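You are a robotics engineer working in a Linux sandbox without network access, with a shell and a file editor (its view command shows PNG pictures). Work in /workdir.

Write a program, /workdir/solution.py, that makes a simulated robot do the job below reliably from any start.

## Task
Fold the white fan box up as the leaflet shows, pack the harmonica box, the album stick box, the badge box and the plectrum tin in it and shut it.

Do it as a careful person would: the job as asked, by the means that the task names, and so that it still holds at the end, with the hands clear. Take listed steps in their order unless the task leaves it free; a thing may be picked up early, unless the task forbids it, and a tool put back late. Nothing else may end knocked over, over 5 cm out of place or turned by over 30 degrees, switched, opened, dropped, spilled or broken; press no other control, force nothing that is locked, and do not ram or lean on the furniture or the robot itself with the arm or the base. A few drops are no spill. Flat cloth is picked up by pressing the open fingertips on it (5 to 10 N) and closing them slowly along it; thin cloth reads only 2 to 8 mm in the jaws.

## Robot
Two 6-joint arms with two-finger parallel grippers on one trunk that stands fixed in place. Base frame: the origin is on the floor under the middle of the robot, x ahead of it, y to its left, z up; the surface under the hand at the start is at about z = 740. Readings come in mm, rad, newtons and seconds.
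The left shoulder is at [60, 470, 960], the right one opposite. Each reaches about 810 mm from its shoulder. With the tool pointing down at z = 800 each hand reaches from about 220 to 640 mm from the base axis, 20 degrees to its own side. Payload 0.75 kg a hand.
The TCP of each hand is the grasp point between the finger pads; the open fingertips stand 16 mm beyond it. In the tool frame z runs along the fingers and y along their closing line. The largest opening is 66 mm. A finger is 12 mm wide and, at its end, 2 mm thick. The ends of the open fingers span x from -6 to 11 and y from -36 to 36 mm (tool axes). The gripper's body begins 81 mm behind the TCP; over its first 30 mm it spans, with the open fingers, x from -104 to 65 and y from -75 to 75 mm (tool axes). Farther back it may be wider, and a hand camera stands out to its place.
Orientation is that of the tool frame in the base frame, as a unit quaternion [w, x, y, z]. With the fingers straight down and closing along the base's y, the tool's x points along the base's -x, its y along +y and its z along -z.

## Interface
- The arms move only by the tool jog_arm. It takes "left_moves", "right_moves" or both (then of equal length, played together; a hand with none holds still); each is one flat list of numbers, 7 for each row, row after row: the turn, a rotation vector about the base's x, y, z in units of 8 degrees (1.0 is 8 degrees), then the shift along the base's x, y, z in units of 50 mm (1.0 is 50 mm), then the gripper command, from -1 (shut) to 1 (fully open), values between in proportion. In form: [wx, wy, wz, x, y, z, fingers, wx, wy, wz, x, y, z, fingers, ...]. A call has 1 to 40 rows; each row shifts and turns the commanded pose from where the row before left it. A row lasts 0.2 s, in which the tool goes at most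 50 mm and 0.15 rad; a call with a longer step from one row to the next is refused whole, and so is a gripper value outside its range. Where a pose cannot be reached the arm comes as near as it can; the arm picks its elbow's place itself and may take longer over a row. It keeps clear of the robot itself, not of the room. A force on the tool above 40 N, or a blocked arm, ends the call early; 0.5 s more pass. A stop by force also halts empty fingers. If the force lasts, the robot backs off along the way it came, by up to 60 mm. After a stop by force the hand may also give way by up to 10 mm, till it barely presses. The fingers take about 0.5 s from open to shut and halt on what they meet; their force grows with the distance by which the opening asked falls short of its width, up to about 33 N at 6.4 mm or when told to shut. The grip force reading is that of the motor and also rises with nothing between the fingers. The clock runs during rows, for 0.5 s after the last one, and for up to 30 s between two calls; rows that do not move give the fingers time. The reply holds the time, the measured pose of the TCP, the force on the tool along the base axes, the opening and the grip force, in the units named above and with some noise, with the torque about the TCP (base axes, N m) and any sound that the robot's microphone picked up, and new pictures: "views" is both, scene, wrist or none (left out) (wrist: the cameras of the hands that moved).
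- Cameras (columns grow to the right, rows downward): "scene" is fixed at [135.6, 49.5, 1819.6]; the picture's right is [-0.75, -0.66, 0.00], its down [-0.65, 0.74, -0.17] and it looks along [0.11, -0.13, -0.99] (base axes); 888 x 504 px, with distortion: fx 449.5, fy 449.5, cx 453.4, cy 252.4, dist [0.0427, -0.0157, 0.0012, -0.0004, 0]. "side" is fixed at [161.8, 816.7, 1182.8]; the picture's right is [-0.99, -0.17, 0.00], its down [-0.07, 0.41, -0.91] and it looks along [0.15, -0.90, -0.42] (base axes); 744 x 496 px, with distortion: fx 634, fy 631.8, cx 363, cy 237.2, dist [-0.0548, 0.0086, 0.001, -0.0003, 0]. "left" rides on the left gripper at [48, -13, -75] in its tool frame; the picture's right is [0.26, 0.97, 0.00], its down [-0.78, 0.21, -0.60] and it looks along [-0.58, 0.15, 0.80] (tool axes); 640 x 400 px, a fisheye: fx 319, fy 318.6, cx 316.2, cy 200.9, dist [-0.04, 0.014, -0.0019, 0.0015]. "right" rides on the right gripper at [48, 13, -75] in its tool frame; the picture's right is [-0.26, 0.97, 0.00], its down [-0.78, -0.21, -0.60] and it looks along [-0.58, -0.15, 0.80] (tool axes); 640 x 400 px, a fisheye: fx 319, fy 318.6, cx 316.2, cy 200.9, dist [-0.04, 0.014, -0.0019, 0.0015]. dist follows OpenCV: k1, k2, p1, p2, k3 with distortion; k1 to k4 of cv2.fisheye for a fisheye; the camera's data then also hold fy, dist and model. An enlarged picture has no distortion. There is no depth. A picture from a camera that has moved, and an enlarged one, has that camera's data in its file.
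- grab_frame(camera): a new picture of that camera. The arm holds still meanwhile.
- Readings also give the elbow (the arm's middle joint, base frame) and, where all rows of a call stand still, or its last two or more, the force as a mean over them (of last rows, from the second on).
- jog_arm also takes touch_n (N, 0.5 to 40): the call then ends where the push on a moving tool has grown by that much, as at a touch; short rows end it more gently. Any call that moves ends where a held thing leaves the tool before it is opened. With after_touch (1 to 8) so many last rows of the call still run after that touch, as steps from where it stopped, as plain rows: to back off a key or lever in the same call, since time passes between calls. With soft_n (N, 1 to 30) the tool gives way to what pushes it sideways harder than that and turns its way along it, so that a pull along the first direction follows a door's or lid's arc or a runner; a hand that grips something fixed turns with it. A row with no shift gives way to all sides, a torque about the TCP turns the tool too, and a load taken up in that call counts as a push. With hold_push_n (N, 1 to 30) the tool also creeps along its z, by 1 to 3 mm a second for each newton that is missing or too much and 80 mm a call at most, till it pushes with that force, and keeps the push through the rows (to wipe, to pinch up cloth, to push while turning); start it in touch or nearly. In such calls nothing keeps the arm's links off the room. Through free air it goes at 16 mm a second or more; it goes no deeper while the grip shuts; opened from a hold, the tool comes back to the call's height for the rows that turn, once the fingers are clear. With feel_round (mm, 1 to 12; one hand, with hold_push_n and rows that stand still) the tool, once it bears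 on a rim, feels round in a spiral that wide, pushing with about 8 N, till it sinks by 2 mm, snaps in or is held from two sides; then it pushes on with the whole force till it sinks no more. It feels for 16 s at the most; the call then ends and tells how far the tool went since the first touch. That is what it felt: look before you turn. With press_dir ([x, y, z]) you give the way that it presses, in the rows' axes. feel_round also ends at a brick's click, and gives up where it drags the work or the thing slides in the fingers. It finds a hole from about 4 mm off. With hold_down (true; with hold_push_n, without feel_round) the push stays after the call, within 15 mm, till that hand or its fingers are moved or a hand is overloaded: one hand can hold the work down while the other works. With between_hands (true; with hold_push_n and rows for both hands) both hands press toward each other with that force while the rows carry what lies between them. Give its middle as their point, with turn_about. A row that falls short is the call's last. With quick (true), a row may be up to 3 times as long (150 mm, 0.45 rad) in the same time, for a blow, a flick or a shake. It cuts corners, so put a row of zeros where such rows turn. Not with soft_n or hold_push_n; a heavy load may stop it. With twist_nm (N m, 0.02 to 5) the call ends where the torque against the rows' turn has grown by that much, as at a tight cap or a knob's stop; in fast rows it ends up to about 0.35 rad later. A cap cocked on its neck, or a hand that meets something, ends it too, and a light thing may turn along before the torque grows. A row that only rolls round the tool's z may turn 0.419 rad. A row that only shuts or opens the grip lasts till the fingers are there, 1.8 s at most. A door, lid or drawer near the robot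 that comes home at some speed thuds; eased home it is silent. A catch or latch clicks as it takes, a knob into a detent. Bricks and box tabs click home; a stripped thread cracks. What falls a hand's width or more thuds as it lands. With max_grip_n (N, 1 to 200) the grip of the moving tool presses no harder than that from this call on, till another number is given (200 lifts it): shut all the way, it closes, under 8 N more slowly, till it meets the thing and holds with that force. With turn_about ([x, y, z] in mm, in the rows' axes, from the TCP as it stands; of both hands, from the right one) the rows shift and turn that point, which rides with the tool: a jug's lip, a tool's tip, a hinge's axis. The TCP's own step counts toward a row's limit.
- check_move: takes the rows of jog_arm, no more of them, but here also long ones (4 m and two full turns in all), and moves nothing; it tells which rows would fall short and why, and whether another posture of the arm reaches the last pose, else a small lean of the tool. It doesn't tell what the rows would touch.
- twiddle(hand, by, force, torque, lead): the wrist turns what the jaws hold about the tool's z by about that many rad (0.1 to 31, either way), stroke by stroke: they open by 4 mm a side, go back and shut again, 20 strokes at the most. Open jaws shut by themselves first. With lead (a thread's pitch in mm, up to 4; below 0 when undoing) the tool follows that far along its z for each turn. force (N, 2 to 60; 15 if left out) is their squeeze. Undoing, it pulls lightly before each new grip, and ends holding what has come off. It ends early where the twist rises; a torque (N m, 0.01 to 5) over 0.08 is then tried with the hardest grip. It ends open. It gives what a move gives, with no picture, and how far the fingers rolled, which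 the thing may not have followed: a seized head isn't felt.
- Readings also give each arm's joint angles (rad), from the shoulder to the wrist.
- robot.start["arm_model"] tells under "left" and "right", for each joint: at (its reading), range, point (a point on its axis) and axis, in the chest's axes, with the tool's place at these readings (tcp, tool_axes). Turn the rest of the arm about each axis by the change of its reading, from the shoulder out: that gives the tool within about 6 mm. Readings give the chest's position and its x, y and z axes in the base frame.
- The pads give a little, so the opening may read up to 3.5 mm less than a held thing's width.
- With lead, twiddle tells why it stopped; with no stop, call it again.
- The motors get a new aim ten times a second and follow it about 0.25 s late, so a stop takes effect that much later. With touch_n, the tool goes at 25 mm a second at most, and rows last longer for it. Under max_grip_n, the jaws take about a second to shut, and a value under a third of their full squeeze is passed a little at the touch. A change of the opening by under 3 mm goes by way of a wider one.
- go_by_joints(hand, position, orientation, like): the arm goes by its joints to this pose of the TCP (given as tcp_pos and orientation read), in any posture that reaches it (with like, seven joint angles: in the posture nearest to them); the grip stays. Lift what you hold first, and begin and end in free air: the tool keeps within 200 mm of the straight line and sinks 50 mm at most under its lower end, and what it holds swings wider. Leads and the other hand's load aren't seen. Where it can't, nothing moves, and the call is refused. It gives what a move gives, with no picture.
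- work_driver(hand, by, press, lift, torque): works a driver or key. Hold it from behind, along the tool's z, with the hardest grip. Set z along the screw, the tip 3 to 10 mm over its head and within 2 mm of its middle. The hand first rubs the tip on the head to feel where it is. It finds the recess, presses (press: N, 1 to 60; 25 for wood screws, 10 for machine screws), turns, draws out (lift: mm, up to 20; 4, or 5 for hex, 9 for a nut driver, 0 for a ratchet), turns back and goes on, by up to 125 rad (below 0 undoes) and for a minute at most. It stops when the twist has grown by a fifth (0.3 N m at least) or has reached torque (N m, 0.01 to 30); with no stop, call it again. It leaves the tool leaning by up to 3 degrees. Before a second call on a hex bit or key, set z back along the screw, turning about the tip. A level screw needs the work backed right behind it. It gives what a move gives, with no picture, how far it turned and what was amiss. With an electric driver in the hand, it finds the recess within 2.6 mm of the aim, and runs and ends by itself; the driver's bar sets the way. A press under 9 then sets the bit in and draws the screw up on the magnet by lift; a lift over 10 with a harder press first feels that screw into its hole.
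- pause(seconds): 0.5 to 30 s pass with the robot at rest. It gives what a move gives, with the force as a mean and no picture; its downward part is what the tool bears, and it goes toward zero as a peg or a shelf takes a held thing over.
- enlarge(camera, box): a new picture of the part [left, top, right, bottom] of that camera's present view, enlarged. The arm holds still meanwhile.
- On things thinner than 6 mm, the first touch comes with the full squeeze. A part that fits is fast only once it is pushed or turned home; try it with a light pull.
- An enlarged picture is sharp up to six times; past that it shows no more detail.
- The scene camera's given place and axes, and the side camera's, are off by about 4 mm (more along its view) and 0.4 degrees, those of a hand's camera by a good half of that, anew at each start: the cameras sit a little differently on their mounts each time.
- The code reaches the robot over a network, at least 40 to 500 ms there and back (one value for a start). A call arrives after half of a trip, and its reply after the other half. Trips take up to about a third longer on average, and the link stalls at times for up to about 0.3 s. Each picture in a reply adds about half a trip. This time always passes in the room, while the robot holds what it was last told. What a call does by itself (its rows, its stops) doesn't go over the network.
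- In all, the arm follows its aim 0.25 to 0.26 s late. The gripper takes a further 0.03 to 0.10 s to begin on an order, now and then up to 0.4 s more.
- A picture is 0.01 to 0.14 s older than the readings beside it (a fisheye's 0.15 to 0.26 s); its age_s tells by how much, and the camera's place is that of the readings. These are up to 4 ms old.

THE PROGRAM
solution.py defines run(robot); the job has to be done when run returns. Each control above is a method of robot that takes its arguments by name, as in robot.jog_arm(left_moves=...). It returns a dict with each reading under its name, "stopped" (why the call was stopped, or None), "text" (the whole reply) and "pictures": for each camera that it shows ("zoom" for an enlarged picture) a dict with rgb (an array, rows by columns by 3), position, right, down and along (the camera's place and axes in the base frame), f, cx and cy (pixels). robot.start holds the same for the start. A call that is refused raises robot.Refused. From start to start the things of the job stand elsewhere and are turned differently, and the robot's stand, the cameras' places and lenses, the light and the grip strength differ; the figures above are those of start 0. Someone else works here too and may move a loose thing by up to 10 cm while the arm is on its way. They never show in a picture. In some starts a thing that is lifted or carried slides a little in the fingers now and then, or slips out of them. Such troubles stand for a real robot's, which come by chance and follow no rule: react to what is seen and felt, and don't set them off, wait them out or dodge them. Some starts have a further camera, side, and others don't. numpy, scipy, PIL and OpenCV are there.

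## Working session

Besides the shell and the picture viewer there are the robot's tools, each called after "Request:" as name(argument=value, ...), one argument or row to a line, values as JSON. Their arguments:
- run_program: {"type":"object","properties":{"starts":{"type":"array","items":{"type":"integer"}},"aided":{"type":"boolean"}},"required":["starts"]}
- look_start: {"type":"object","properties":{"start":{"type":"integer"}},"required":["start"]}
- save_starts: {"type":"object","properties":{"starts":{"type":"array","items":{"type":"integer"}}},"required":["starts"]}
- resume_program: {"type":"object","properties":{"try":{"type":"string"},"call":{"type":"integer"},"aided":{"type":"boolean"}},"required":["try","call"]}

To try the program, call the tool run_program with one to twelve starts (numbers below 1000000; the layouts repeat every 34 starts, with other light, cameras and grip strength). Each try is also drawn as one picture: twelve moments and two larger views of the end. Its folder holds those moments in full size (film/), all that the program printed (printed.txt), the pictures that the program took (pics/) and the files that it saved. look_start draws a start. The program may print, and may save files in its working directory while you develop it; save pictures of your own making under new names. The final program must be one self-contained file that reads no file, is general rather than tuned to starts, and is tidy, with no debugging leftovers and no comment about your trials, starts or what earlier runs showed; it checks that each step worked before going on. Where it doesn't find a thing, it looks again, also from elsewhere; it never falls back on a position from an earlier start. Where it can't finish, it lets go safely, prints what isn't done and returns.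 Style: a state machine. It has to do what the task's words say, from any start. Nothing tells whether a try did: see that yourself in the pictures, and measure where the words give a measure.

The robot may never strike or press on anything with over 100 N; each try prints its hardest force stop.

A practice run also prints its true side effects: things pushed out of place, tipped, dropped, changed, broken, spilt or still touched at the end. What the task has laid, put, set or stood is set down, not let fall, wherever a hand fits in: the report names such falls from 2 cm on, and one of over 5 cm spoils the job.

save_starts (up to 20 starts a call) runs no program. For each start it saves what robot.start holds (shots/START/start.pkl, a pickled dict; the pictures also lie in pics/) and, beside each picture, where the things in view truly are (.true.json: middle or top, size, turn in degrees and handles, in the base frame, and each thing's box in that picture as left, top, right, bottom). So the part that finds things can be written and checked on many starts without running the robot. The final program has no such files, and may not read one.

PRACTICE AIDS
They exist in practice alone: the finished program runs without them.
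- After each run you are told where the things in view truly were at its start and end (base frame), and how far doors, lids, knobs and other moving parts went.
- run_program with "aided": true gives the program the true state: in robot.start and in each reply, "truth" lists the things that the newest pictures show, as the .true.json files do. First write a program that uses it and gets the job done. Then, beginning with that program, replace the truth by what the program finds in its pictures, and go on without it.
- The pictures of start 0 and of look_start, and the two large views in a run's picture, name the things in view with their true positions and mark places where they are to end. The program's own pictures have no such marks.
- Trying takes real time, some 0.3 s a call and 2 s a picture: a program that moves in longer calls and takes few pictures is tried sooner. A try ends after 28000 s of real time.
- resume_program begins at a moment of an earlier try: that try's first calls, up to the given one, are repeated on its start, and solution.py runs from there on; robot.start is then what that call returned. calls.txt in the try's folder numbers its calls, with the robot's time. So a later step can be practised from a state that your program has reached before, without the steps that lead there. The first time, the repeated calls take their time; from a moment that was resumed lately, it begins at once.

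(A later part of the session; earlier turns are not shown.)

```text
truly, parts that move: white fan box left lid wing turns from 90 (shut) to 0 (open) degrees: 0 at the start, 0 to 172 on the way, 89.7 at the end; white fan box left back ear turns from 90 (shut) to 0 (open) degrees: 0 at the start, -1.2 to 172 on the way, 89.5 at the end; white fan box lid turns from 90 (shut) to 0 (open) degrees: 0 at the start, -0.9 to 91.8 on the way, 91.8 at the end; white fan box left front ear turns from 90 (shut) to 0 (open) degrees: -0 at the start, -1.2 to 132.9 on the way, 89.6 at the end; white fan box back wall turns from 90 (shut) to 0 (open) degrees: -0 at the start, -0.2 to 90.6 on the way, 87.5 at the end; white fan box inner wall turns from 90 (shut) to 0 (open) degrees: -0 at the start, -0 to 108.6 on the way, 93.6 at the end; white fan box wall top turns from 90 (shut) to 0 (open) degrees: -0 at the start, -0 to 98.3 on the way, 85.6 at the end; white fan box front wall turns from 90 (shut) to 0 (open) degrees: -0 at the start, -0 to 97.3 on the way, 89.4 at the end
pack: the harmonica box is not squarely between the fingers
The box is folded, packed and shut.

start 101: the program ran to its end; ended at 662 s after 364 calls; force stops 0; side effects: none; picture: runs/078_start101/film.png
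truly, at the start (base frame, mm): white fan box middle [412.0, -129.0, 750.0], turned 0.0 degrees; harmonica box middle [437.0, 259.0, 760.0], turned 109.0 degrees; white fan box inside top [412.0, -127.0, 752.0], turned 0.0 degrees; album stick box middle [541.0, -389.0, 758.0], turned 84.0 degrees; badge box middle [269.0, -382.0, 758.0], turned -34.0 degrees; plectrum tin middle [272.0, 222.0, 758.0], turned -108.0 degrees; white fan box left lid wing middle [308.0, 64.0, 750.0], turned to 0.0 degrees (shut 90.0, open 0.0); white fan box wall top middle [412.0, -255.0, 750.0], turned to -0.0 degrees (shut 90.0, open 0.0); white fan box front wall middle [412.0, -226.0, 750.0], turned to -0.0 degrees (shut 90.0, open 0.0); white fan box inner wall middle [412.0, -283.0, 750.0], turned to -0.0 degrees (shut 90.0, open 0.0); white fan box lid middle [412.0, 60.0, 750.0], turned to 0.0 degrees (shut 90.0, open 0.0); white fan box lid flap middle [412.0, 148.0, 750.0], turned to 0.0 degrees (shut 90.0, open 0.0); white fan box left front ear middle [297.0, -226.0, 750.0], turned to -0.0 degrees (shut 90.0, open 0.0); white fan box left back ear middle [297.0, -32.0, 750.0], turned to 0.0 degrees (shut 90.0, open 0.0); white fan box back wall middle [412.0, -32.0, 750.0], turned to -0.0 degrees (shut 90.0, open 0.0); white fan box right front ear middle [526.0, -226.0, 750.0], turned to -0.0 degrees (shut 90.0, open 0.0)
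truly, at the end (base frame, mm): white fan box middle [398.0, -104.0, 750.0], turned 1.0 degrees; harmonica box middle [401.0, -60.0, 763.0], turned -179.0 degrees; white fan box inside top [398.0, -103.0, 752.0], turned 1.0 degrees; album stick box middle [394.0, -121.0, 761.0], turned 91.0 degrees; badge box middle [347.0, -118.0, 761.0], turned 1.0 degrees; plectrum tin middle [454.0, -125.0, 761.0], turned -37.0 degrees; white fan box left side middle [309.0, -106.0, 776.0], turned to 89.3 degrees (shut 90.0, open 0.0); white fan box left lid wing middle [313.0, -102.0, 782.0], turned to 89.6 degrees (shut 90.0, open 0.0); white fan box left front ear middle [339.0, -174.0, 776.0], turned to 89.6 degrees (shut 90.0, open 0.0); white fan box wall top middle [399.0, -173.0, 802.0], turned to 84.3 degrees (shut 90.0, open 0.0); white fan box left back ear middle [336.0, -37.0, 776.0], turned to 89.6 degrees (shut 90.0, open 0.0); white fan box lid flap middle [399.0, -165.0, 780.0], turned to 87.1 degrees (shut 90.0, open 0.0); white fan box front wall middle [399.0, -176.0, 776.0], turned to 89.5 degrees (shut 90.0, open 0.0); white fan box inner wall middle [399.0, -169.0, 777.0], turned to 94.8 degrees (shut 90.0, open 0.0); white fan box lid middle [398.0, -97.0, 801.0], turned to 92.6 degrees (shut 90.0, open 0.0); packing project board middle [397.0, -70.0, 744.0], turned -90.0 degrees
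truly, parts that move: white fan box left lid wing turns from 90 (shut) to 0 (open) degrees: 0 at the start, 0 to 172 on the way, 89.6 at the end; white fan box wall top turns from 90 (shut) to 0 (open) degrees: -0 at the start, -0 to 97.9 on the way, 84.3 at the end; white fan box front wall turns from 90 (shut) to 0 (open) degrees: -0 at the start, -0.1 to 98.7 on the way, 89.5 at the end; white fan box inner wall turns from 90 (shut) to 0 (open) degrees: -0 at the start, -0.7 to 108.2 on the way, 94.8 at the end; white fan box lid turns from 90 (shut) to 0 (open) degrees: 0 at the start, -0.9 to 92.6 on the way, 92.6 at the end; white fan box lid flap turns from 90 (shut) to 0 (open) degrees: 0 at the start, -0.1 to 121.1 on the way, 87.1 at the end; white fan box left front ear turns from 90 (shut) to 0 (open) degrees: -0 at the start, -1.2 to 132.5 on the way, 89.6 at the end; white fan box left back ear turns from 90 (shut) to 0 (open) degrees: 0 at the start, -1.2 to 172 on the way, 89.6 at the end
The box is folded, packed and shut.

start 102: the program ran to its end; ended at 793 s after 367 calls; force stops 0; side effects: none; picture: runs/078_start102/film.png
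truly, at the start (base frame, mm): white fan box middle [412.0, -129.0, 750.0], turned 0.0 degrees; harmonica box middle [359.0, 318.0, 760.0], turned 108.0 degrees; white fan box inside top [412.0, -127.0, 752.0], turned 0.0 degrees; album stick box middle [311.0, -363.0, 758.0], turned -176.0 degrees; badge box middle [394.0, -443.0, 758.0], turned -158.0 degrees; plectrum tin middle [282.0, 212.0, 758.0], turned -55.0 degrees; white fan box left lid wing middle [308.0, 64.0, 750.0], turned to 0.0 degrees (shut 90.0, open 0.0); white fan box lid middle [412.0, 60.0, 750.0], turned to 0.0 degrees (shut 90.0, open 0.0); white fan box lid flap middle [412.0, 148.0, 750.0], turned to 0.0 degrees (shut 90.0, open 0.0); white fan box left back ear middle [297.0, -32.0, 750.0], turned to 0.0 degrees (shut 90.0, open 0.0); white fan box back wall middle [412.0, -32.0, 750.0], turned to -0.0 degrees (shut 90.0, open 0.0); white fan box right lid wing middle [516.0, 64.0, 750.0], turned to 0.0 degrees (shut 90.0, open 0.0); white fan box inner wall middle [412.0, -283.0, 750.0], turned to -0.0 degrees (shut 90.0, open 0.0); packing project board middle [397.0, -70.0, 744.0], turned -90.0 degrees; white fan box wall top middle [412.0, -255.0, 750.0], turned to -0.0 degrees (shut 90.0, open 0.0); white fan box front wall middle [412.0, -226.0, 750.0], turned to -0.0 degrees (shut 90.0, open 0.0)
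truly, at the end (base frame, mm): white fan box middle [408.0, -92.0, 750.0], turned 0.0 degrees; harmonica box middle [415.0, -47.0, 763.0], turned -180.0 degrees; white fan box inside top [408.0, -91.0, 752.0], turned 0.0 degrees; album stick box middle [404.0, -110.0, 761.0], turned -91.0 degrees; badge box middle [356.0, -104.0, 761.0], turned 179.0 degrees; plectrum tin middle [458.0, -111.0, 761.0], turned 27.0 degrees; white fan box left side middle [318.0, -92.0, 776.0], turned to 89.3 degrees (shut 90.0, open 0.0); white fan box left front ear middle [348.0, -161.0, 776.0], turned to 89.6 degrees (shut 90.0, open 0.0); white fan box left lid wing middle [323.0, -88.0, 782.0], turned to 89.6 degrees (shut 90.0, open 0.0); white fan box wall top middle [408.0, -161.0, 802.0], turned to 84.3 degrees (shut 90.0, open 0.0); white fan box front wall middle [408.0, -164.0, 776.0], turned to 89.5 degrees (shut 90.0, open 0.0); white fan box lid flap middle [408.0, -153.0, 780.0], turned to 86.9 degrees (shut 90.0, open 0.0); white fan box inner wall middle [408.0, -157.0, 777.0], turned to 94.8 degrees (shut 90.0, open 0.0); white fan box left back ear middle [347.0, -24.0, 776.0], turned to 89.6 degrees (shut 90.0, open 0.0); white fan box lid middle [408.0, -85.0, 801.0], turned to 92.8 degrees (shut 90.0, open 0.0); packing project board middle [396.0, -70.0, 744.0], turned -90.0 degrees
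truly, parts that move: white fan box left lid wing turns from 90 (shut) to 0 (open) degrees: 0 at the start, 0 to 172 on the way, 89.6 at the end; white fan box lid turns from 90 (shut) to 0 (open) degrees: 0 at the start, -1 to 92.8 on the way, 92.8 at the end; white fan box lid flap turns from 90 (shut) to 0 (open) degrees: 0 at the start, 0 to 123 on the way, 86.9 at the end; white fan box left back ear turns from 90 (shut) to 0 (open) degrees: 0 at the start, -1 to 172 on the way, 89.6 at the end; white fan box back wall turns from 90 (shut) to 0 (open) degrees: -0 at the start, -0.2 to 90.6 on the way, 87.1 at the end; white fan box right lid wing turns from 90 (shut) to 0 (open) degrees: 0 at the start, 0 to 172 on the way, 94.2 at the end; white fan box inner wall turns from 90 (shut) to 0 (open) degrees: -0 at the start, -0.6 to 108.8 on the way, 94.8 at the end; white fan box wall top turns from 90 (shut) to 0 (open) degrees: -0 at the start, -0 to 97.9 on the way, 84.3 at the end
The box is folded, packed and shut.

start 103: the program ran to its end; ended at 704 s after 370 calls; force stops 0; side effects: none; picture: runs/078_start103/film.png
truly, at the start (base frame, mm): white fan box middle [462.0, -129.0, 750.0], turned 0.0 degrees; harmonica box middle [525.0, 288.0, 760.0], turned -65.0 degrees; white fan box inside top [462.0, -127.0, 752.0], turned 0.0 degrees; album stick box middle [393.0, -467.0, 758.0], turned 175.0 degrees; badge box middle [477.0, -469.0, 758.0], turned 97.0 degrees; plectrum tin middle [439.0, 218.0, 758.0], turned -100.0 degrees; white fan box left lid wing middle [358.0, 64.0, 750.0], turned to 0.0 degrees (shut 90.0, open 0.0); white fan box left back ear middle [347.0, -32.0, 750.0], turned to 0.0 degrees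 (shut 90.0, open 0.0); white fan box lid middle [462.0, 60.0, 750.0], turned to 0.0 degrees (shut 90.0, open 0.0); white fan box back wall middle [462.0, -32.0, 750.0], turned to -0.0 degrees (shut 90.0, open 0.0); packing project board middle [447.0, -70.0, 744.0], turned -90.0 degrees; white fan box left side middle [347.0, -129.0, 750.0], turned to 0.0 degrees (shut 90.0, open 0.0); white fan box lid flap middle [462.0, 148.0, 750.0], turned to 0.0 degrees (shut 90.0, open 0.0); white fan box right lid wing middle [566.0, 64.0, 750.0], turned to 0.0 degrees (shut 90.0, open 0.0); white fan box left front ear middle [347.0, -226.0, 750.0], turned to -0.0 degrees (shut 90.0, open 0.0); white fan box right back ear middle [576.0, -32.0, 750.0], turned to 0.0 degrees (shut 90.0, open 0.0)
truly, at the end (base frame, mm): white fan box middle [411.0, -97.0, 750.0], turned 2.0 degrees; harmonica box middle [414.0, -54.0, 763.0], turned -179.0 degrees; white fan box inside top [411.0, -96.0, 752.0], turned 2.0 degrees; album stick box middle [408.0, -114.0, 761.0], turned -89.0 degrees; badge box middle [357.0, -110.0, 761.0], turned 92.0 degrees; plectrum tin middle [464.0, -109.0, 761.0], turned 2.0 degrees; white fan box left side middle [322.0, -100.0, 776.0], turned to 89.1 degrees (shut 90.0, open 0.0); white fan box left lid wing middle [326.0, -96.0, 783.0], turned to 89.2 degrees (shut 90.0, open 0.0); white fan box left front ear middle [353.0, -168.0, 776.0], turned to 89.6 degrees (shut 90.0, open 0.0); white fan box wall top middle [413.0, -166.0, 802.0], turned to 83.1 degrees (shut 90.0, open 0.0); white fan box left back ear middle [348.0, -31.0, 776.0], turned to 89.6 degrees (shut 90.0, open 0.0); white fan box lid flap middle [413.0, -158.0, 783.0], turned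 to 88.0 degrees (shut 90.0, open 0.0); white fan box front wall middle [413.0, -169.0, 776.0], turned to 89.5 degrees (shut 90.0, open 0.0); white fan box inner wall middle [413.0, -162.0, 777.0], turned to 96.0 degrees (shut 90.0, open 0.0); white fan box lid middle [411.0, -90.0, 803.0], turned to 91.6 degrees (shut 90.0, open 0.0); white fan box back wall middle [408.0, -25.0, 776.0], turned to 87.5 degrees (shut 90.0, open 0.0)
truly, parts that move: white fan box left lid wing turns from 90 (shut) to 0 (open) degrees: 0 at the start, 0 to 172 on the way, 89.2 at the end; white fan box left back ear turns from 90 (shut) to 0 (open) degrees: 0 at the start, -1.1 to 172 on the way, 89.6 at the end; white fan box lid turns from 90 (shut) to 0 (open) degrees: 0 at the start, -1.1 to 91.6 on the way, 91.6 at the end; white fan box back wall turns from 90 (shut) to 0 (open) degrees: -0 at the start, -0.2 to 90.6 on the way, 87.5 at the end; white fan box left side turns from 90 (shut) to 0 (open) degrees: 0 at the start, 0 to 90.3 on the way, 89.1 at the end; white fan box lid flap turns from 90 (shut) to 0 (open) degrees: 0 at the start, 0 to 115.6 on the way, 88 at the end; white fan box right lid wing turns from 90 (shut) to 0 (open) degrees: 0 at the start, 0 to 172 on the way, 93.3 at the end; white fan box left front ear turns from 90 (shut) to 0 (open) degrees: -0 at the start, -1.1 to 136.8 on the way, 89.6 at the end
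The box is folded, packed and shut.

start 105: the program ran to its end; ended at 960 s after 450 calls; force stops 0; side effects: none; picture: runs/078_start105/film.png
truly, at the start (base frame, mm): white fan box middle [462.0, -179.0, 750.0], turned 0.0 degrees; harmonica box middle [549.0, 282.0, 760.0], turned 93.0 degrees; white fan box inside top [462.0, -177.0, 752.0], turned 0.0 degrees; album stick box middle [495.0, -468.0, 758.0], turned -122.0 degrees; badge box middle [610.0, -429.0, 758.0], turned 149.0 degrees; plectrum tin middle [396.0, 250.0, 758.0], turned 97.0 degrees; white fan box wall top middle [462.0, -305.0, 750.0], turned to 0.0 degrees (shut 90.0, open 0.0); white fan box inner wall middle [462.0, -333.0, 750.0], turned to 0.0 degrees (shut 90.0, open 0.0); white fan box front wall middle [462.0, -276.0, 750.0], turned to -0.0 degrees (shut 90.0, open 0.0); white fan box left front ear middle [347.0, -276.0, 750.0], turned to -0.0 degrees (shut 90.0, open 0.0); white fan box left side middle [347.0, -179.0, 750.0], turned to -0.0 degrees (shut 90.0, open 0.0); white fan box left lid wing middle [358.0, 14.0, 750.0], turned to 0.0 degrees (shut 90.0, open 0.0); white fan box right front ear middle [576.0, -276.0, 750.0], turned to -0.0 degrees (shut 90.0, open 0.0); white fan box left back ear middle [347.0, -82.0, 750.0], turned to 0.0 degrees (shut 90.0, open 0.0); packing project board middle [447.0, -120.0, 744.0], turned -90.0 degrees; white fan box right side middle [577.0, -179.0, 750.0], turned to -0.0 degrees (shut 90.0, open 0.0)
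truly, at the end (base frame, mm): white fan box middle [405.0, -97.0, 750.0], turned 4.0 degrees; harmonica box middle [405.0, -53.0, 763.0], turned 4.0 degrees; white fan box inside top [405.0, -95.0, 752.0], turned 4.0 degrees; album stick box middle [401.0, -115.0, 761.0], turned -87.0 degrees; badge box middle [353.0, -112.0, 761.0], turned 95.0 degrees; plectrum tin middle [451.0, -113.0, 761.0], turned 52.0 degrees; white fan box left side middle [316.0, -104.0, 776.0], turned to 89.2 degrees (shut 90.0, open 0.0); white fan box left lid wing middle [320.0, -100.0, 783.0], turned to 89.5 degrees (shut 90.0, open 0.0); white fan box left front ear middle [351.0, -170.0, 776.0], turned to 89.6 degrees (shut 90.0, open 0.0); white fan box wall top middle [410.0, -165.0, 802.0], turned to 85.2 degrees (shut 90.0, open 0.0); white fan box left back ear middle [339.0, -34.0, 776.0], turned to 89.6 degrees (shut 90.0, open 0.0); white fan box lid flap middle [410.0, -157.0, 781.0], turned to 87.5 degrees (shut 90.0, open 0.0); white fan box front wall middle [411.0, -169.0, 776.0], turned to 89.5 degrees (shut 90.0, open 0.0); white fan box inner wall middle [410.0, -162.0, 777.0], turned to 94.0 degrees (shut 90.0, open 0.0); white fan box lid middle [405.0, -90.0, 802.0], turned to 92.2 degrees (shut 90.0, open 0.0); white fan box back wall middle [400.0, -25.0, 776.0], turned to 87.5 degrees (shut 90.0, open 0.0)
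truly, parts that move: white fan box wall top turns from 90 (shut) to 0 (open) degrees: 0 at the start, 0 to 97.8 on the way, 85.2 at the end; white fan box inner wall turns from 90 (shut) to 0 (open) degrees: 0 at the start, -0.7 to 108.4 on the way, 94 at the end; white fan box front wall turns from 90 (shut) to 0 (open) degrees: -0 at the start, -0 to 98.2 on the way, 89.5 at the end; white fan box left front ear turns from 90 (shut) to 0 (open) degrees: -0 at the start, -1.1 to 135.3 on the way, 89.6 at the end; white fan box left side turns from 90 (shut) to 0 (open) degrees: -0 at the start, -0 to 90 on the way, 89.2 at the end; white fan box left lid wing turns from 90 (shut) to 0 (open) degrees: 0 at the start, 0 to 172 on the way, 89.5 at the end; white fan box right front ear turns from 90 (shut) to 0 (open) degrees: -0 at the start, -0.5 to 135 on the way, 89.6 at the end; white fan box left back ear turns from 90 (shut) to 0 (open) degrees: 0 at the start, -1.1 to 172 on the way, 89.6 at the end
clear: the plectrum tin is not squarely between the fingers
pack: stopped in row 10 (right hand): the held thing left the tool; the commanded pose is now the measured one
pack: the plectrum tin does not come down where it should
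while letting go: the plectrum tin does not come down where it should
while letting go: the plectrum tin does not come down where it should
The box is folded, packed and shut.

start 106: the program ran to its end; ended at 793 s after 363 calls; force stops 0; side effects: none; picture: runs/078_start106/film.png
truly, at the start (base frame, mm): white fan box middle [412.0, -29.0, 750.0], turned 0.0 degrees; harmonica box middle [501.0, 332.0, 760.0], turned -8.0 degrees; white fan box inside top [412.0, -27.0, 752.0], turned 0.0 degrees; album stick box middle [270.0, -291.0, 758.0], turned -174.0 degrees; badge box middle [381.0, -304.0, 758.0], turned 172.0 degrees; plectrum tin middle [294.0, 349.0, 758.0], turned -111.0 degrees; white fan box lid middle [412.0, 160.0, 750.0], turned to 0.0 degrees (shut 90.0, open 0.0); white fan box inner wall middle [412.0, -183.0, 750.0], turned to -0.0 degrees (shut 90.0, open 0.0); white fan box wall top middle [412.0, -155.0, 750.0], turned to -0.0 degrees (shut 90.0, open 0.0); white fan box left lid wing middle [308.0, 164.0, 750.0], turned to 0.0 degrees (shut 90.0, open 0.0); white fan box lid flap middle [412.0, 248.0, 750.0], turned to 0.0 degrees (shut 90.0, open 0.0); white fan box front wall middle [412.0, -126.0, 750.0], turned to -0.0 degrees (shut 90.0, open 0.0); white fan box left front ear middle [297.0, -126.0, 750.0], turned to -0.0 degrees (shut 90.0, open 0.0); white fan box back wall middle [412.0, 68.0, 750.0], turned to -0.0 degrees (shut 90.0, open 0.0); white fan box right lid wing middle [516.0, 164.0, 750.0], turned to 0.0 degrees (shut 90.0, open 0.0); white fan box left back ear middle [298.0, 68.0, 750.0], turned to 0.0 degrees (shut 90.0, open 0.0)
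truly, at the end (base frame, mm): white fan box middle [397.0, -87.0, 750.0], turned -1.0 degrees; harmonica box middle [401.0, -43.0, 763.0], turned -1.0 degrees; white fan box inside top [397.0, -86.0, 752.0], turned -1.0 degrees; album stick box middle [392.0, -102.0, 761.0], turned -91.0 degrees; badge box middle [345.0, -97.0, 761.0], turned 180.0 degrees; plectrum tin middle [446.0, -101.0, 761.0], turned 114.0 degrees; white fan box left front ear middle [336.0, -155.0, 776.0], turned to 89.6 degrees (shut 90.0, open 0.0); white fan box left side middle [307.0, -86.0, 776.0], turned to 89.2 degrees (shut 90.0, open 0.0); white fan box left lid wing middle [312.0, -83.0, 783.0], turned to 89.3 degrees (shut 90.0, open 0.0); white fan box wall top middle [396.0, -156.0, 802.0], turned to 86.1 degrees (shut 90.0, open 0.0); white fan box front wall middle [396.0, -159.0, 776.0], turned to 89.5 degrees (shut 90.0, open 0.0); white fan box lid flap middle [396.0, -148.0, 781.0], turned to 87.5 degrees (shut 90.0, open 0.0); white fan box inner wall middle [396.0, -152.0, 777.0], turned to 93.1 degrees (shut 90.0, open 0.0); white fan box left back ear middle [337.0, -18.0, 776.0], turned to 89.6 degrees (shut 90.0, open 0.0); white fan box lid middle [397.0, -80.0, 802.0], turned to 92.2 degrees (shut 90.0, open 0.0); white fan box right front ear middle [456.0, -156.0, 776.0], turned to 89.6 degrees (shut 90.0, open 0.0)
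truly, parts that move: white fan box lid turns from 90 (shut) to 0 (open) degrees: 0 at the start, -1.1 to 92.2 on the way, 92.2 at the end; white fan box inner wall turns from 90 (shut) to 0 (open) degrees: -0 at the start, -0.7 to 109.1 on the way, 93.1 at the end; white fan box wall top turns from 90 (shut) to 0 (open) degrees: -0 at the start, -0 to 97.8 on the way, 86.1 at the end; white fan box left lid wing turns from 90 (shut) to 0 (open) degrees: 0 at the start, 0 to 172 on the way, 89.3 at the end; white fan box lid flap turns from 90 (shut) to 0 (open) degrees: 0 at the start, 0 to 120.8 on the way, 87.5 at the end; white fan box front wall turns from 90 (shut) to 0 (open) degrees: -0 at the start, -0 to 101.8 on the way, 89.5 at the end; white fan box left front ear turns from 90 (shut) to 0 (open) degrees: -0 at the start, -0.6 to 138.8 on the way, 89.6 at the end; white fan box back wall turns from 90 (shut) to 0 (open) degrees: -0 at the start, -0.2 to 90.6 on the way, 86.8 at the end
The box is folded, packed and shut.

start 109: the program ran to its end; ended at 846 s after 528 calls; force stops 0; side effects: none; picture: runs/078_start109/film.png
truly, at the start (base frame, mm): white fan box middle [359.0, -27.0, 750.0], turned 0.0 degrees; harmonica box middle [221.0, 310.0, 760.0], turned -81.0 degrees; white fan box inside top [359.0, -26.0, 752.0], turned 0.0 degrees; album stick box middle [428.0, -358.0, 758.0], turned -93.0 degrees; badge box middle [247.0, -367.0, 758.0], turned 174.0 degrees; plectrum tin middle [479.0, 354.0, 758.0], turned -131.0 degrees; white fan box front wall middle [359.0, -125.0, 750.0], turned to -0.0 degrees (shut 90.0, open 0.0); white fan box wall top middle [358.0, -153.0, 750.0], turned to -0.0 degrees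 (shut 90.0, open 0.0); white fan box inner wall middle [358.0, -182.0, 750.0], turned to -0.0 degrees (shut 90.0, open 0.0); white fan box left front ear middle [244.0, -124.0, 750.0], turned to -0.0 degrees (shut 90.0, open 0.0); white fan box left back ear middle [245.0, 70.0, 750.0], turned to 0.0 degrees (shut 90.0, open 0.0); white fan box left side middle [244.0, -27.0, 750.0], turned to 0.0 degrees (shut 90.0, open 0.0); white fan box left lid wing middle [256.0, 165.0, 750.0], turned to 0.0 degrees (shut 90.0, open 0.0); white fan box right front ear middle [473.0, -125.0, 750.0], turned to -0.0 degrees (shut 90.0, open 0.0); white fan box back wall middle [359.0, 70.0, 750.0], turned to -0.0 degrees (shut 90.0, open 0.0); white fan box lid middle [360.0, 162.0, 750.0], turned to 0.0 degrees (shut 90.0, open 0.0)
truly, at the end (base frame, mm): white fan box middle [486.0, -392.0, 758.0], turned -90.0 degrees; harmonica box middle [532.0, -396.0, 762.0], turned 91.0 degrees; white fan box inside top [487.0, -392.0, 759.0], turned -90.0 degrees; album stick box middle [473.0, -385.0, 771.0], turned 180.0 degrees; badge box middle [479.0, -327.0, 767.0], turned 90.0 degrees; plectrum tin middle [467.0, -447.0, 774.0], turned 2.0 degrees; white fan box left front ear middle [423.0, -332.0, 793.0], turned to 89.6 degrees (shut 90.0, open 0.0); packing project board middle [344.0, 32.0, 744.0], turned -90.0 degrees; white fan box wall top middle [428.0, -390.0, 821.0], turned to 86.4 degrees (shut 90.0, open 0.0); white fan box front wall middle [420.0, -391.0, 796.0], turned to 89.5 degrees (shut 90.0, open 0.0); white fan box inner wall middle [427.0, -391.0, 796.0], turned to 92.8 degrees (shut 90.0, open 0.0); white fan box right front ear middle [423.0, -451.0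, 798.0], turned to 89.6 degrees (shut 90.0, open 0.0)
truly, parts that move: white fan box front wall turns from 90 (shut) to 0 (open) degrees: -0 at the start, -0.1 to 101.3 on the way, 89.5 at the end; white fan box wall top turns from 90 (shut) to 0 (open) degrees: -0 at the start, -0 to 98.2 on the way, 86.4 at the end; white fan box inner wall turns from 90 (shut) to 0 (open) degrees: -0 at the start, -0.8 to 109.6 on the way, 92.8 at the end; white fan box left front ear turns from 90 (shut) to 0 (open) degrees: -0 at the start, -1.3 to 137.6 on the way, 89.6 at the end; white fan box left back ear turns from 90 (shut) to 0 (open) degrees: 0 at the start, -1.3 to 172 on the way, 91.6 at the end; white fan box left side turns from 90 (shut) to 0 (open) degrees: 0 at the start, 0 to 91.4 on the way, 91.4 at the end; white fan box left lid wing turns from 90 (shut) to 0 (open) degrees: 0 at the start, 0 to 172 on the way, 89.7 at the end; white fan box right front ear turns from 90 (shut) to 0 (open) degrees: -0 at the start, -0.5 to 137.1 on the way, 89.6 at the end
pack: stopped in row 14 (right hand): the held thing left the tool; the commanded pose is now the measured one
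pack: the fingers do not get round the album stick box
pack: the box is not to be seen
pack: the box is not to be seen
pack: the box is not to be seen
pack: the box is not to be seen
pack: the box is not to be seen
pack: the box is not to be seen
pack: the box is not to be seen
pack: the box is not to be seen
Not done: the box is folded but not fully packed, and not shut.

start 110: the program ran to its end; ended at 1047 s after 544 calls; force stops 0; side effects: none; picture: runs/078_start110/film.png
truly, at the start (base frame, mm): white fan box middle [512.0, -179.0, 750.0], turned 0.0 degrees; harmonica box middle [522.0, 289.0, 758.0], turned 171.0 degrees; white fan box inside top [512.0, -177.0, 752.0], turned 0.0 degrees; album stick box middle [380.0, -358.0, 758.0], turned -97.0 degrees; badge box middle [624.0, -425.0, 758.0], turned 52.0 degrees; plectrum tin middle [510.0, 194.0, 758.0], turned -61.0 degrees; white fan box left lid wing middle [408.0, 14.0, 750.0], turned to 0.0 degrees (shut 90.0, open 0.0); white fan box left back ear middle [397.0, -82.0, 750.0], turned to 0.0 degrees (shut 90.0, open 0.0); white fan box left side middle [397.0, -179.0, 750.0], turned to 0.0 degrees (shut 90.0, open 0.0); white fan box left front ear middle [397.0, -276.0, 750.0], turned to -0.0 degrees (shut 90.0, open 0.0); white fan box lid middle [512.0, 10.0, 750.0], turned to 0.0 degrees (shut 90.0, open 0.0); white fan box lid flap middle [512.0, 98.0, 750.0], turned to 0.0 degrees (shut 90.0, open 0.0); white fan box back wall middle [512.0, -82.0, 750.0], turned to -0.0 degrees (shut 90.0, open 0.0); white fan box front wall middle [512.0, -276.0, 750.0], turned to -0.0 degrees (shut 90.0, open 0.0); packing project board middle [497.0, -120.0, 744.0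], turned -90.0 degrees; white fan box wall top middle [512.0, -305.0, 750.0], turned to -0.0 degrees (shut 90.0, open 0.0)
truly, at the end (base frame, mm): white fan box middle [382.0, -436.0, 750.0], turned -91.0 degrees; harmonica box middle [427.0, -441.0, 763.0], turned 89.0 degrees; white fan box inside top [384.0, -436.0, 752.0], turned -91.0 degrees; album stick box middle [365.0, -432.0, 761.0], turned -1.0 degrees; badge box middle [378.0, -371.0, 761.0], turned -1.0 degrees; plectrum tin middle [362.0, -495.0, 761.0], turned 145.0 degrees; white fan box left front ear middle [314.0, -376.0, 776.0], turned to 89.6 degrees (shut 90.0, open 0.0); white fan box wall top middle [314.0, -436.0, 802.0], turned to 84.2 degrees (shut 90.0, open 0.0); white fan box front wall middle [311.0, -435.0, 776.0], turned to 89.5 degrees (shut 90.0, open 0.0); white fan box inner wall middle [318.0, -436.0, 777.0], turned to 95.0 degrees (shut 90.0, open 0.0); white fan box left side middle [383.0, -347.0, 776.0], turned to 90.4 degrees (shut 90.0, open 0.0); white fan box right front ear middle [313.0, -496.0, 777.0], turned to 89.6 degrees (shut 90.0, open 0.0)
truly, parts that move: white fan box left lid wing turns from 90 (shut) to 0 (open) degrees: 0 at the start, 0 to 172 on the way, 89.6 at the end; white fan box left back ear turns from 90 (shut) to 0 (open) degrees: 0 at the start, -5.6 to 172 on the way, 93.5 at the end; white fan box left side turns from 90 (shut) to 0 (open) degrees: 0 at the start, 0 to 91.1 on the way, 90.4 at the end; white fan box left front ear turns from 90 (shut) to 0 (open) degrees: -0 at the start, -0 to 136.2 on the way, 89.6 at the end; white fan box lid turns from 90 (shut) to 0 (open) degrees: 0 at the start, -1 to 10.9 on the way,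 -0.6 at the end; white fan box lid flap turns from 90 (shut) to 0 (open) degrees: 0 at the start, 0 to 100.1 on the way, 49.9 at the end; white fan box back wall turns from 90 (shut) to 0 (open) degrees: -0 at the start, -0.2 to 16.2 on the way, 16.2 at the end; white fan box front wall turns from 90 (shut) to 0 (open) degrees: -0 at the start, -0 to 98.9 on the way, 89.5 at the end
pack: the fingers do not get round the album stick box
pack: the fingers do not get round the album stick box
pack: the fingers do not get round the album stick box
pack: the box is not to be seen
pack: the box is not to be seen
pack: the box is not to be seen
pack: the box is not to be seen
pack: the box is not to be seen
pack: the box is not to be seen
pack: the box is not to be seen
Not done: the box is folded but not fully packed, and not shut.

start 111: the program ran to its end; ended at 834 s after 377 calls; force stops 0; side effects: none; picture: runs/078_start111/film.png
truly, at the start (base frame, mm): white fan box middle [462.0, -29.0, 750.0], turned 0.0 degrees; harmonica box middle [354.0, 429.0, 760.0], turned 105.0 degrees; white fan box inside top [462.0, -27.0, 752.0], turned 0.0 degrees; album stick box middle [524.0, -348.0, 758.0], turned -116.0 degrees; badge box middle [315.0, -321.0, 758.0], turned 160.0 degrees; plectrum tin middle [297.0, 317.0, 758.0], turned -102.0 degrees; white fan box left front ear middle [347.0, -126.0, 750.0], turned to -0.0 degrees (shut 90.0, open 0.0); white fan box inner wall middle [462.0, -183.0, 750.0], turned to -0.0 degrees (shut 90.0, open 0.0); white fan box wall top middle [462.0, -155.0, 750.0], turned to -0.0 degrees (shut 90.0, open 0.0); white fan box front wall middle [462.0, -126.0, 750.0], turned to -0.0 degrees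 (shut 90.0, open 0.0); white fan box left side middle [347.0, -29.0, 750.0], turned to 0.0 degrees (shut 90.0, open 0.0); white fan box left back ear middle [348.0, 68.0, 750.0], turned to 0.0 degrees (shut 90.0, open 0.0); white fan box left lid wing middle [358.0, 164.0, 750.0], turned to 0.0 degrees (shut 90.0, open 0.0); white fan box right front ear middle [577.0, -126.0, 750.0], turned to -0.0 degrees (shut 90.0, open 0.0); packing project board middle [447.0, 30.0, 744.0], turned -90.0 degrees; white fan box back wall middle [462.0, 69.0, 750.0], turned to -0.0 degrees (shut 90.0, open 0.0)
truly, at the end (base frame, mm): white fan box middle [404.0, -88.0, 750.0], turned 0.0 degrees; harmonica box middle [406.0, -43.0, 763.0], turned 0.0 degrees; white fan box inside top [404.0, -87.0, 752.0], turned 0.0 degrees; album stick box middle [402.0, -104.0, 761.0], turned -89.0 degrees; badge box middle [353.0, -101.0, 761.0], turned -179.0 degrees; plectrum tin middle [453.0, -105.0, 761.0], turned 131.0 degrees; white fan box left front ear middle [345.0, -157.0, 776.0], turned to 89.6 degrees (shut 90.0, open 0.0); white fan box left side middle [315.0, -89.0, 776.0], turned to 89.3 degrees (shut 90.0, open 0.0); white fan box left lid wing middle [320.0, -85.0, 782.0], turned to 89.6 degrees (shut 90.0, open 0.0); white fan box wall top middle [405.0, -157.0, 802.0], turned to 84.1 degrees (shut 90.0, open 0.0); white fan box front wall middle [405.0, -160.0, 776.0], turned to 89.5 degrees (shut 90.0, open 0.0); white fan box lid flap middle [405.0, -149.0, 780.0], turned to 87.2 degrees (shut 90.0, open 0.0); white fan box inner wall middle [405.0, -153.0, 777.0], turned to 95.0 degrees (shut 90.0, open 0.0); white fan box left back ear middle [343.0, -20.0,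 776.0], turned to 89.6 degrees (shut 90.0, open 0.0); white fan box lid middle [404.0, -81.0, 801.0], turned to 92.5 degrees (shut 90.0, open 0.0); white fan box back wall middle [404.0, -16.0, 776.0], turned to 87.5 degrees (shut 90.0, open 0.0)
truly, parts that move: white fan box left front ear turns from 90 (shut) to 0 (open) degrees: -0 at the start, -1 to 137 on the way, 89.6 at the end; white fan box inner wall turns from 90 (shut) to 0 (open) degrees: -0 at the start, -0.6 to 108.2 on the way, 95 at the end; white fan box wall top turns from 90 (shut) to 0 (open) degrees: -0 at the start, -0 to 96.4 on the way, 84.1 at the end; white fan box front wall turns from 90 (shut) to 0 (open) degrees: -0 at the start, -0 to 98.9 on the way, 89.5 at the end; white fan box left side turns from 90 (shut) to 0 (open) degrees: 0 at the start, 0 to 90 on the way, 89.3 at the end; white fan box left back ear turns from 90 (shut) to 0 (open) degrees: 0 at the start, -1 to 172 on the way, 89.6 at the end; white fan box left lid wing turns from 90 (shut) to 0 (open) degrees: 0 at the start, 0 to 172 on the way, 89.6 at the end; white fan box right front ear turns from 90 (shut) to 0 (open) degrees: -0 at the start, -0 to 137.3 on the way, 89.6 at the end
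sides: still flat: [('side', -1)]
The box is folded, packed and shut.

start 114: the program ran to its end; ended at 649 s after 369 calls; force stops 0; side effects: none; picture: runs/078_start114/film.png
truly, at the start (base frame, mm): white fan box middle [462.0, -129.0, 750.0], turned 0.0 degrees; harmonica box middle [383.0, 337.0, 759.0], turned -62.0 degrees; white fan box inside top [462.0, -127.0, 752.0], turned 0.0 degrees; album stick box middle [449.0, -456.0, 758.0], turned 73.0 degrees; badge box middle [317.0, -341.0, 758.0], turned -20.0 degrees; plectrum tin middle [530.0, 251.0, 758.0], turned -160.0 degrees; white fan box left lid wing middle [358.0, 64.0, 750.0], turned to 0.0 degrees (shut 90.0, open 0.0); white fan box left front ear middle [347.0, -226.0, 750.0], turned to -0.0 degrees (shut 90.0, open 0.0); white fan box left back ear middle [347.0, -32.0, 750.0], turned to 0.0 degrees (shut 90.0, open 0.0); white fan box left side middle [347.0, -129.0, 750.0], turned to 0.0 degrees (shut 90.0, open 0.0); white fan box wall top middle [462.0, -255.0, 750.0], turned to -0.0 degrees (shut 90.0, open 0.0); white fan box front wall middle [462.0, -226.0, 750.0], turned to -0.0 degrees (shut 90.0, open 0.0); white fan box inner wall middle [462.0, -283.0, 750.0], turned to 0.0 degrees (shut 90.0, open 0.0); white fan box lid middle [462.0, 60.0, 750.0], turned to 0.0 degrees (shut 90.0, open 0.0); white fan box lid flap middle [462.0, 148.0, 750.0], turned to 0.0 degrees (shut 90.0, open 0.0); white fan box back wall middle [462.0, -32.0, 750.0], turned to -0.0 degrees (shut 90.0, open 0.0)
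truly, at the end (base frame, mm): white fan box middle [407.0, -98.0, 750.0], turned 4.0 degrees; harmonica box middle [408.0, -54.0, 763.0], turned -176.0 degrees; white fan box inside top [407.0, -96.0, 752.0], turned 4.0 degrees; album stick box middle [407.0, -117.0, 761.0], turned 94.0 degrees; badge box middle [357.0, -113.0, 761.0], turned 4.0 degrees; plectrum tin middle [456.0, -105.0, 761.0], turned -62.0 degrees; white fan box left side middle [318.0, -104.0, 776.0], turned to 89.2 degrees (shut 90.0, open 0.0); white fan box left lid wing middle [322.0, -100.0, 783.0], turned to 89.2 degrees (shut 90.0, open 0.0); white fan box left front ear middle [352.0, -170.0, 776.0], turned to 89.6 degrees (shut 90.0, open 0.0); white fan box wall top middle [411.0, -166.0, 802.0], turned to 84.9 degrees (shut 90.0, open 0.0); white fan box left back ear middle [342.0, -34.0, 776.0], turned to 89.6 degrees (shut 90.0, open 0.0); white fan box lid flap middle [411.0, -158.0, 781.0], turned to 87.6 degrees (shut 90.0, open 0.0); white fan box front wall middle [412.0, -170.0, 776.0], turned to 89.5 degrees (shut 90.0, open 0.0); white fan box inner wall middle [411.0, -163.0, 777.0], turned to 94.3 degrees (shut 90.0, open 0.0); white fan box lid middle [406.0, -91.0, 802.0], turned to 92.1 degrees (shut 90.0, open 0.0); white fan box back wall middle [402.0, -25.0, 776.0], turned to 87.5 degrees (shut 90.0, open 0.0)
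truly, parts that move: white fan box left lid wing turns from 90 (shut) to 0 (open) degrees: 0 at the start, 0 to 172 on the way, 89.2 at the end; white fan box left front ear turns from 90 (shut) to 0 (open) degrees: -0 at the start, -1.1 to 134.6 on the way, 89.6 at the end; white fan box left back ear turns from 90 (shut) to 0 (open) degrees: 0 at the start, -1.1 to 172 on the way, 89.6 at the end; white fan box left side turns from 90 (shut) to 0 (open) degrees: 0 at the start, 0 to 90 on the way, 89.2 at the end; white fan box wall top turns from 90 (shut) to 0 (open) degrees: -0 at the start, -0 to 98.3 on the way, 84.9 at the end; white fan box front wall turns from 90 (shut) to 0 (open) degrees: -0 at the start, -0 to 99.4 on the way, 89.5 at the end; white fan box inner wall turns from 90 (shut) to 0 (open) degrees: 0 at the start, -0.4 to 108.7 on the way, 94.3 at the end; white fan box lid turns from 90 (shut) to 0 (open) degrees: 0 at the start, -1.9 to 92.1 on the way, 92.1 at the end
The box is folded, packed and shut.
```

```bash
cd /workdir; wc -l src/*.py; ls runs | tail -14
```

```text
   393 src/a.py
   440 src/b.py
   489 src/c.py
    35 src/collect.py
   660 src/d.py
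   118 src/dev.py
  2135 total
077_start92
077_start93
078_start100
078_start101
078_start102
078_start103
078_start105
078_start106
078_start109
078_start110
078_start111
078_start114
078_start36
078_start74
```

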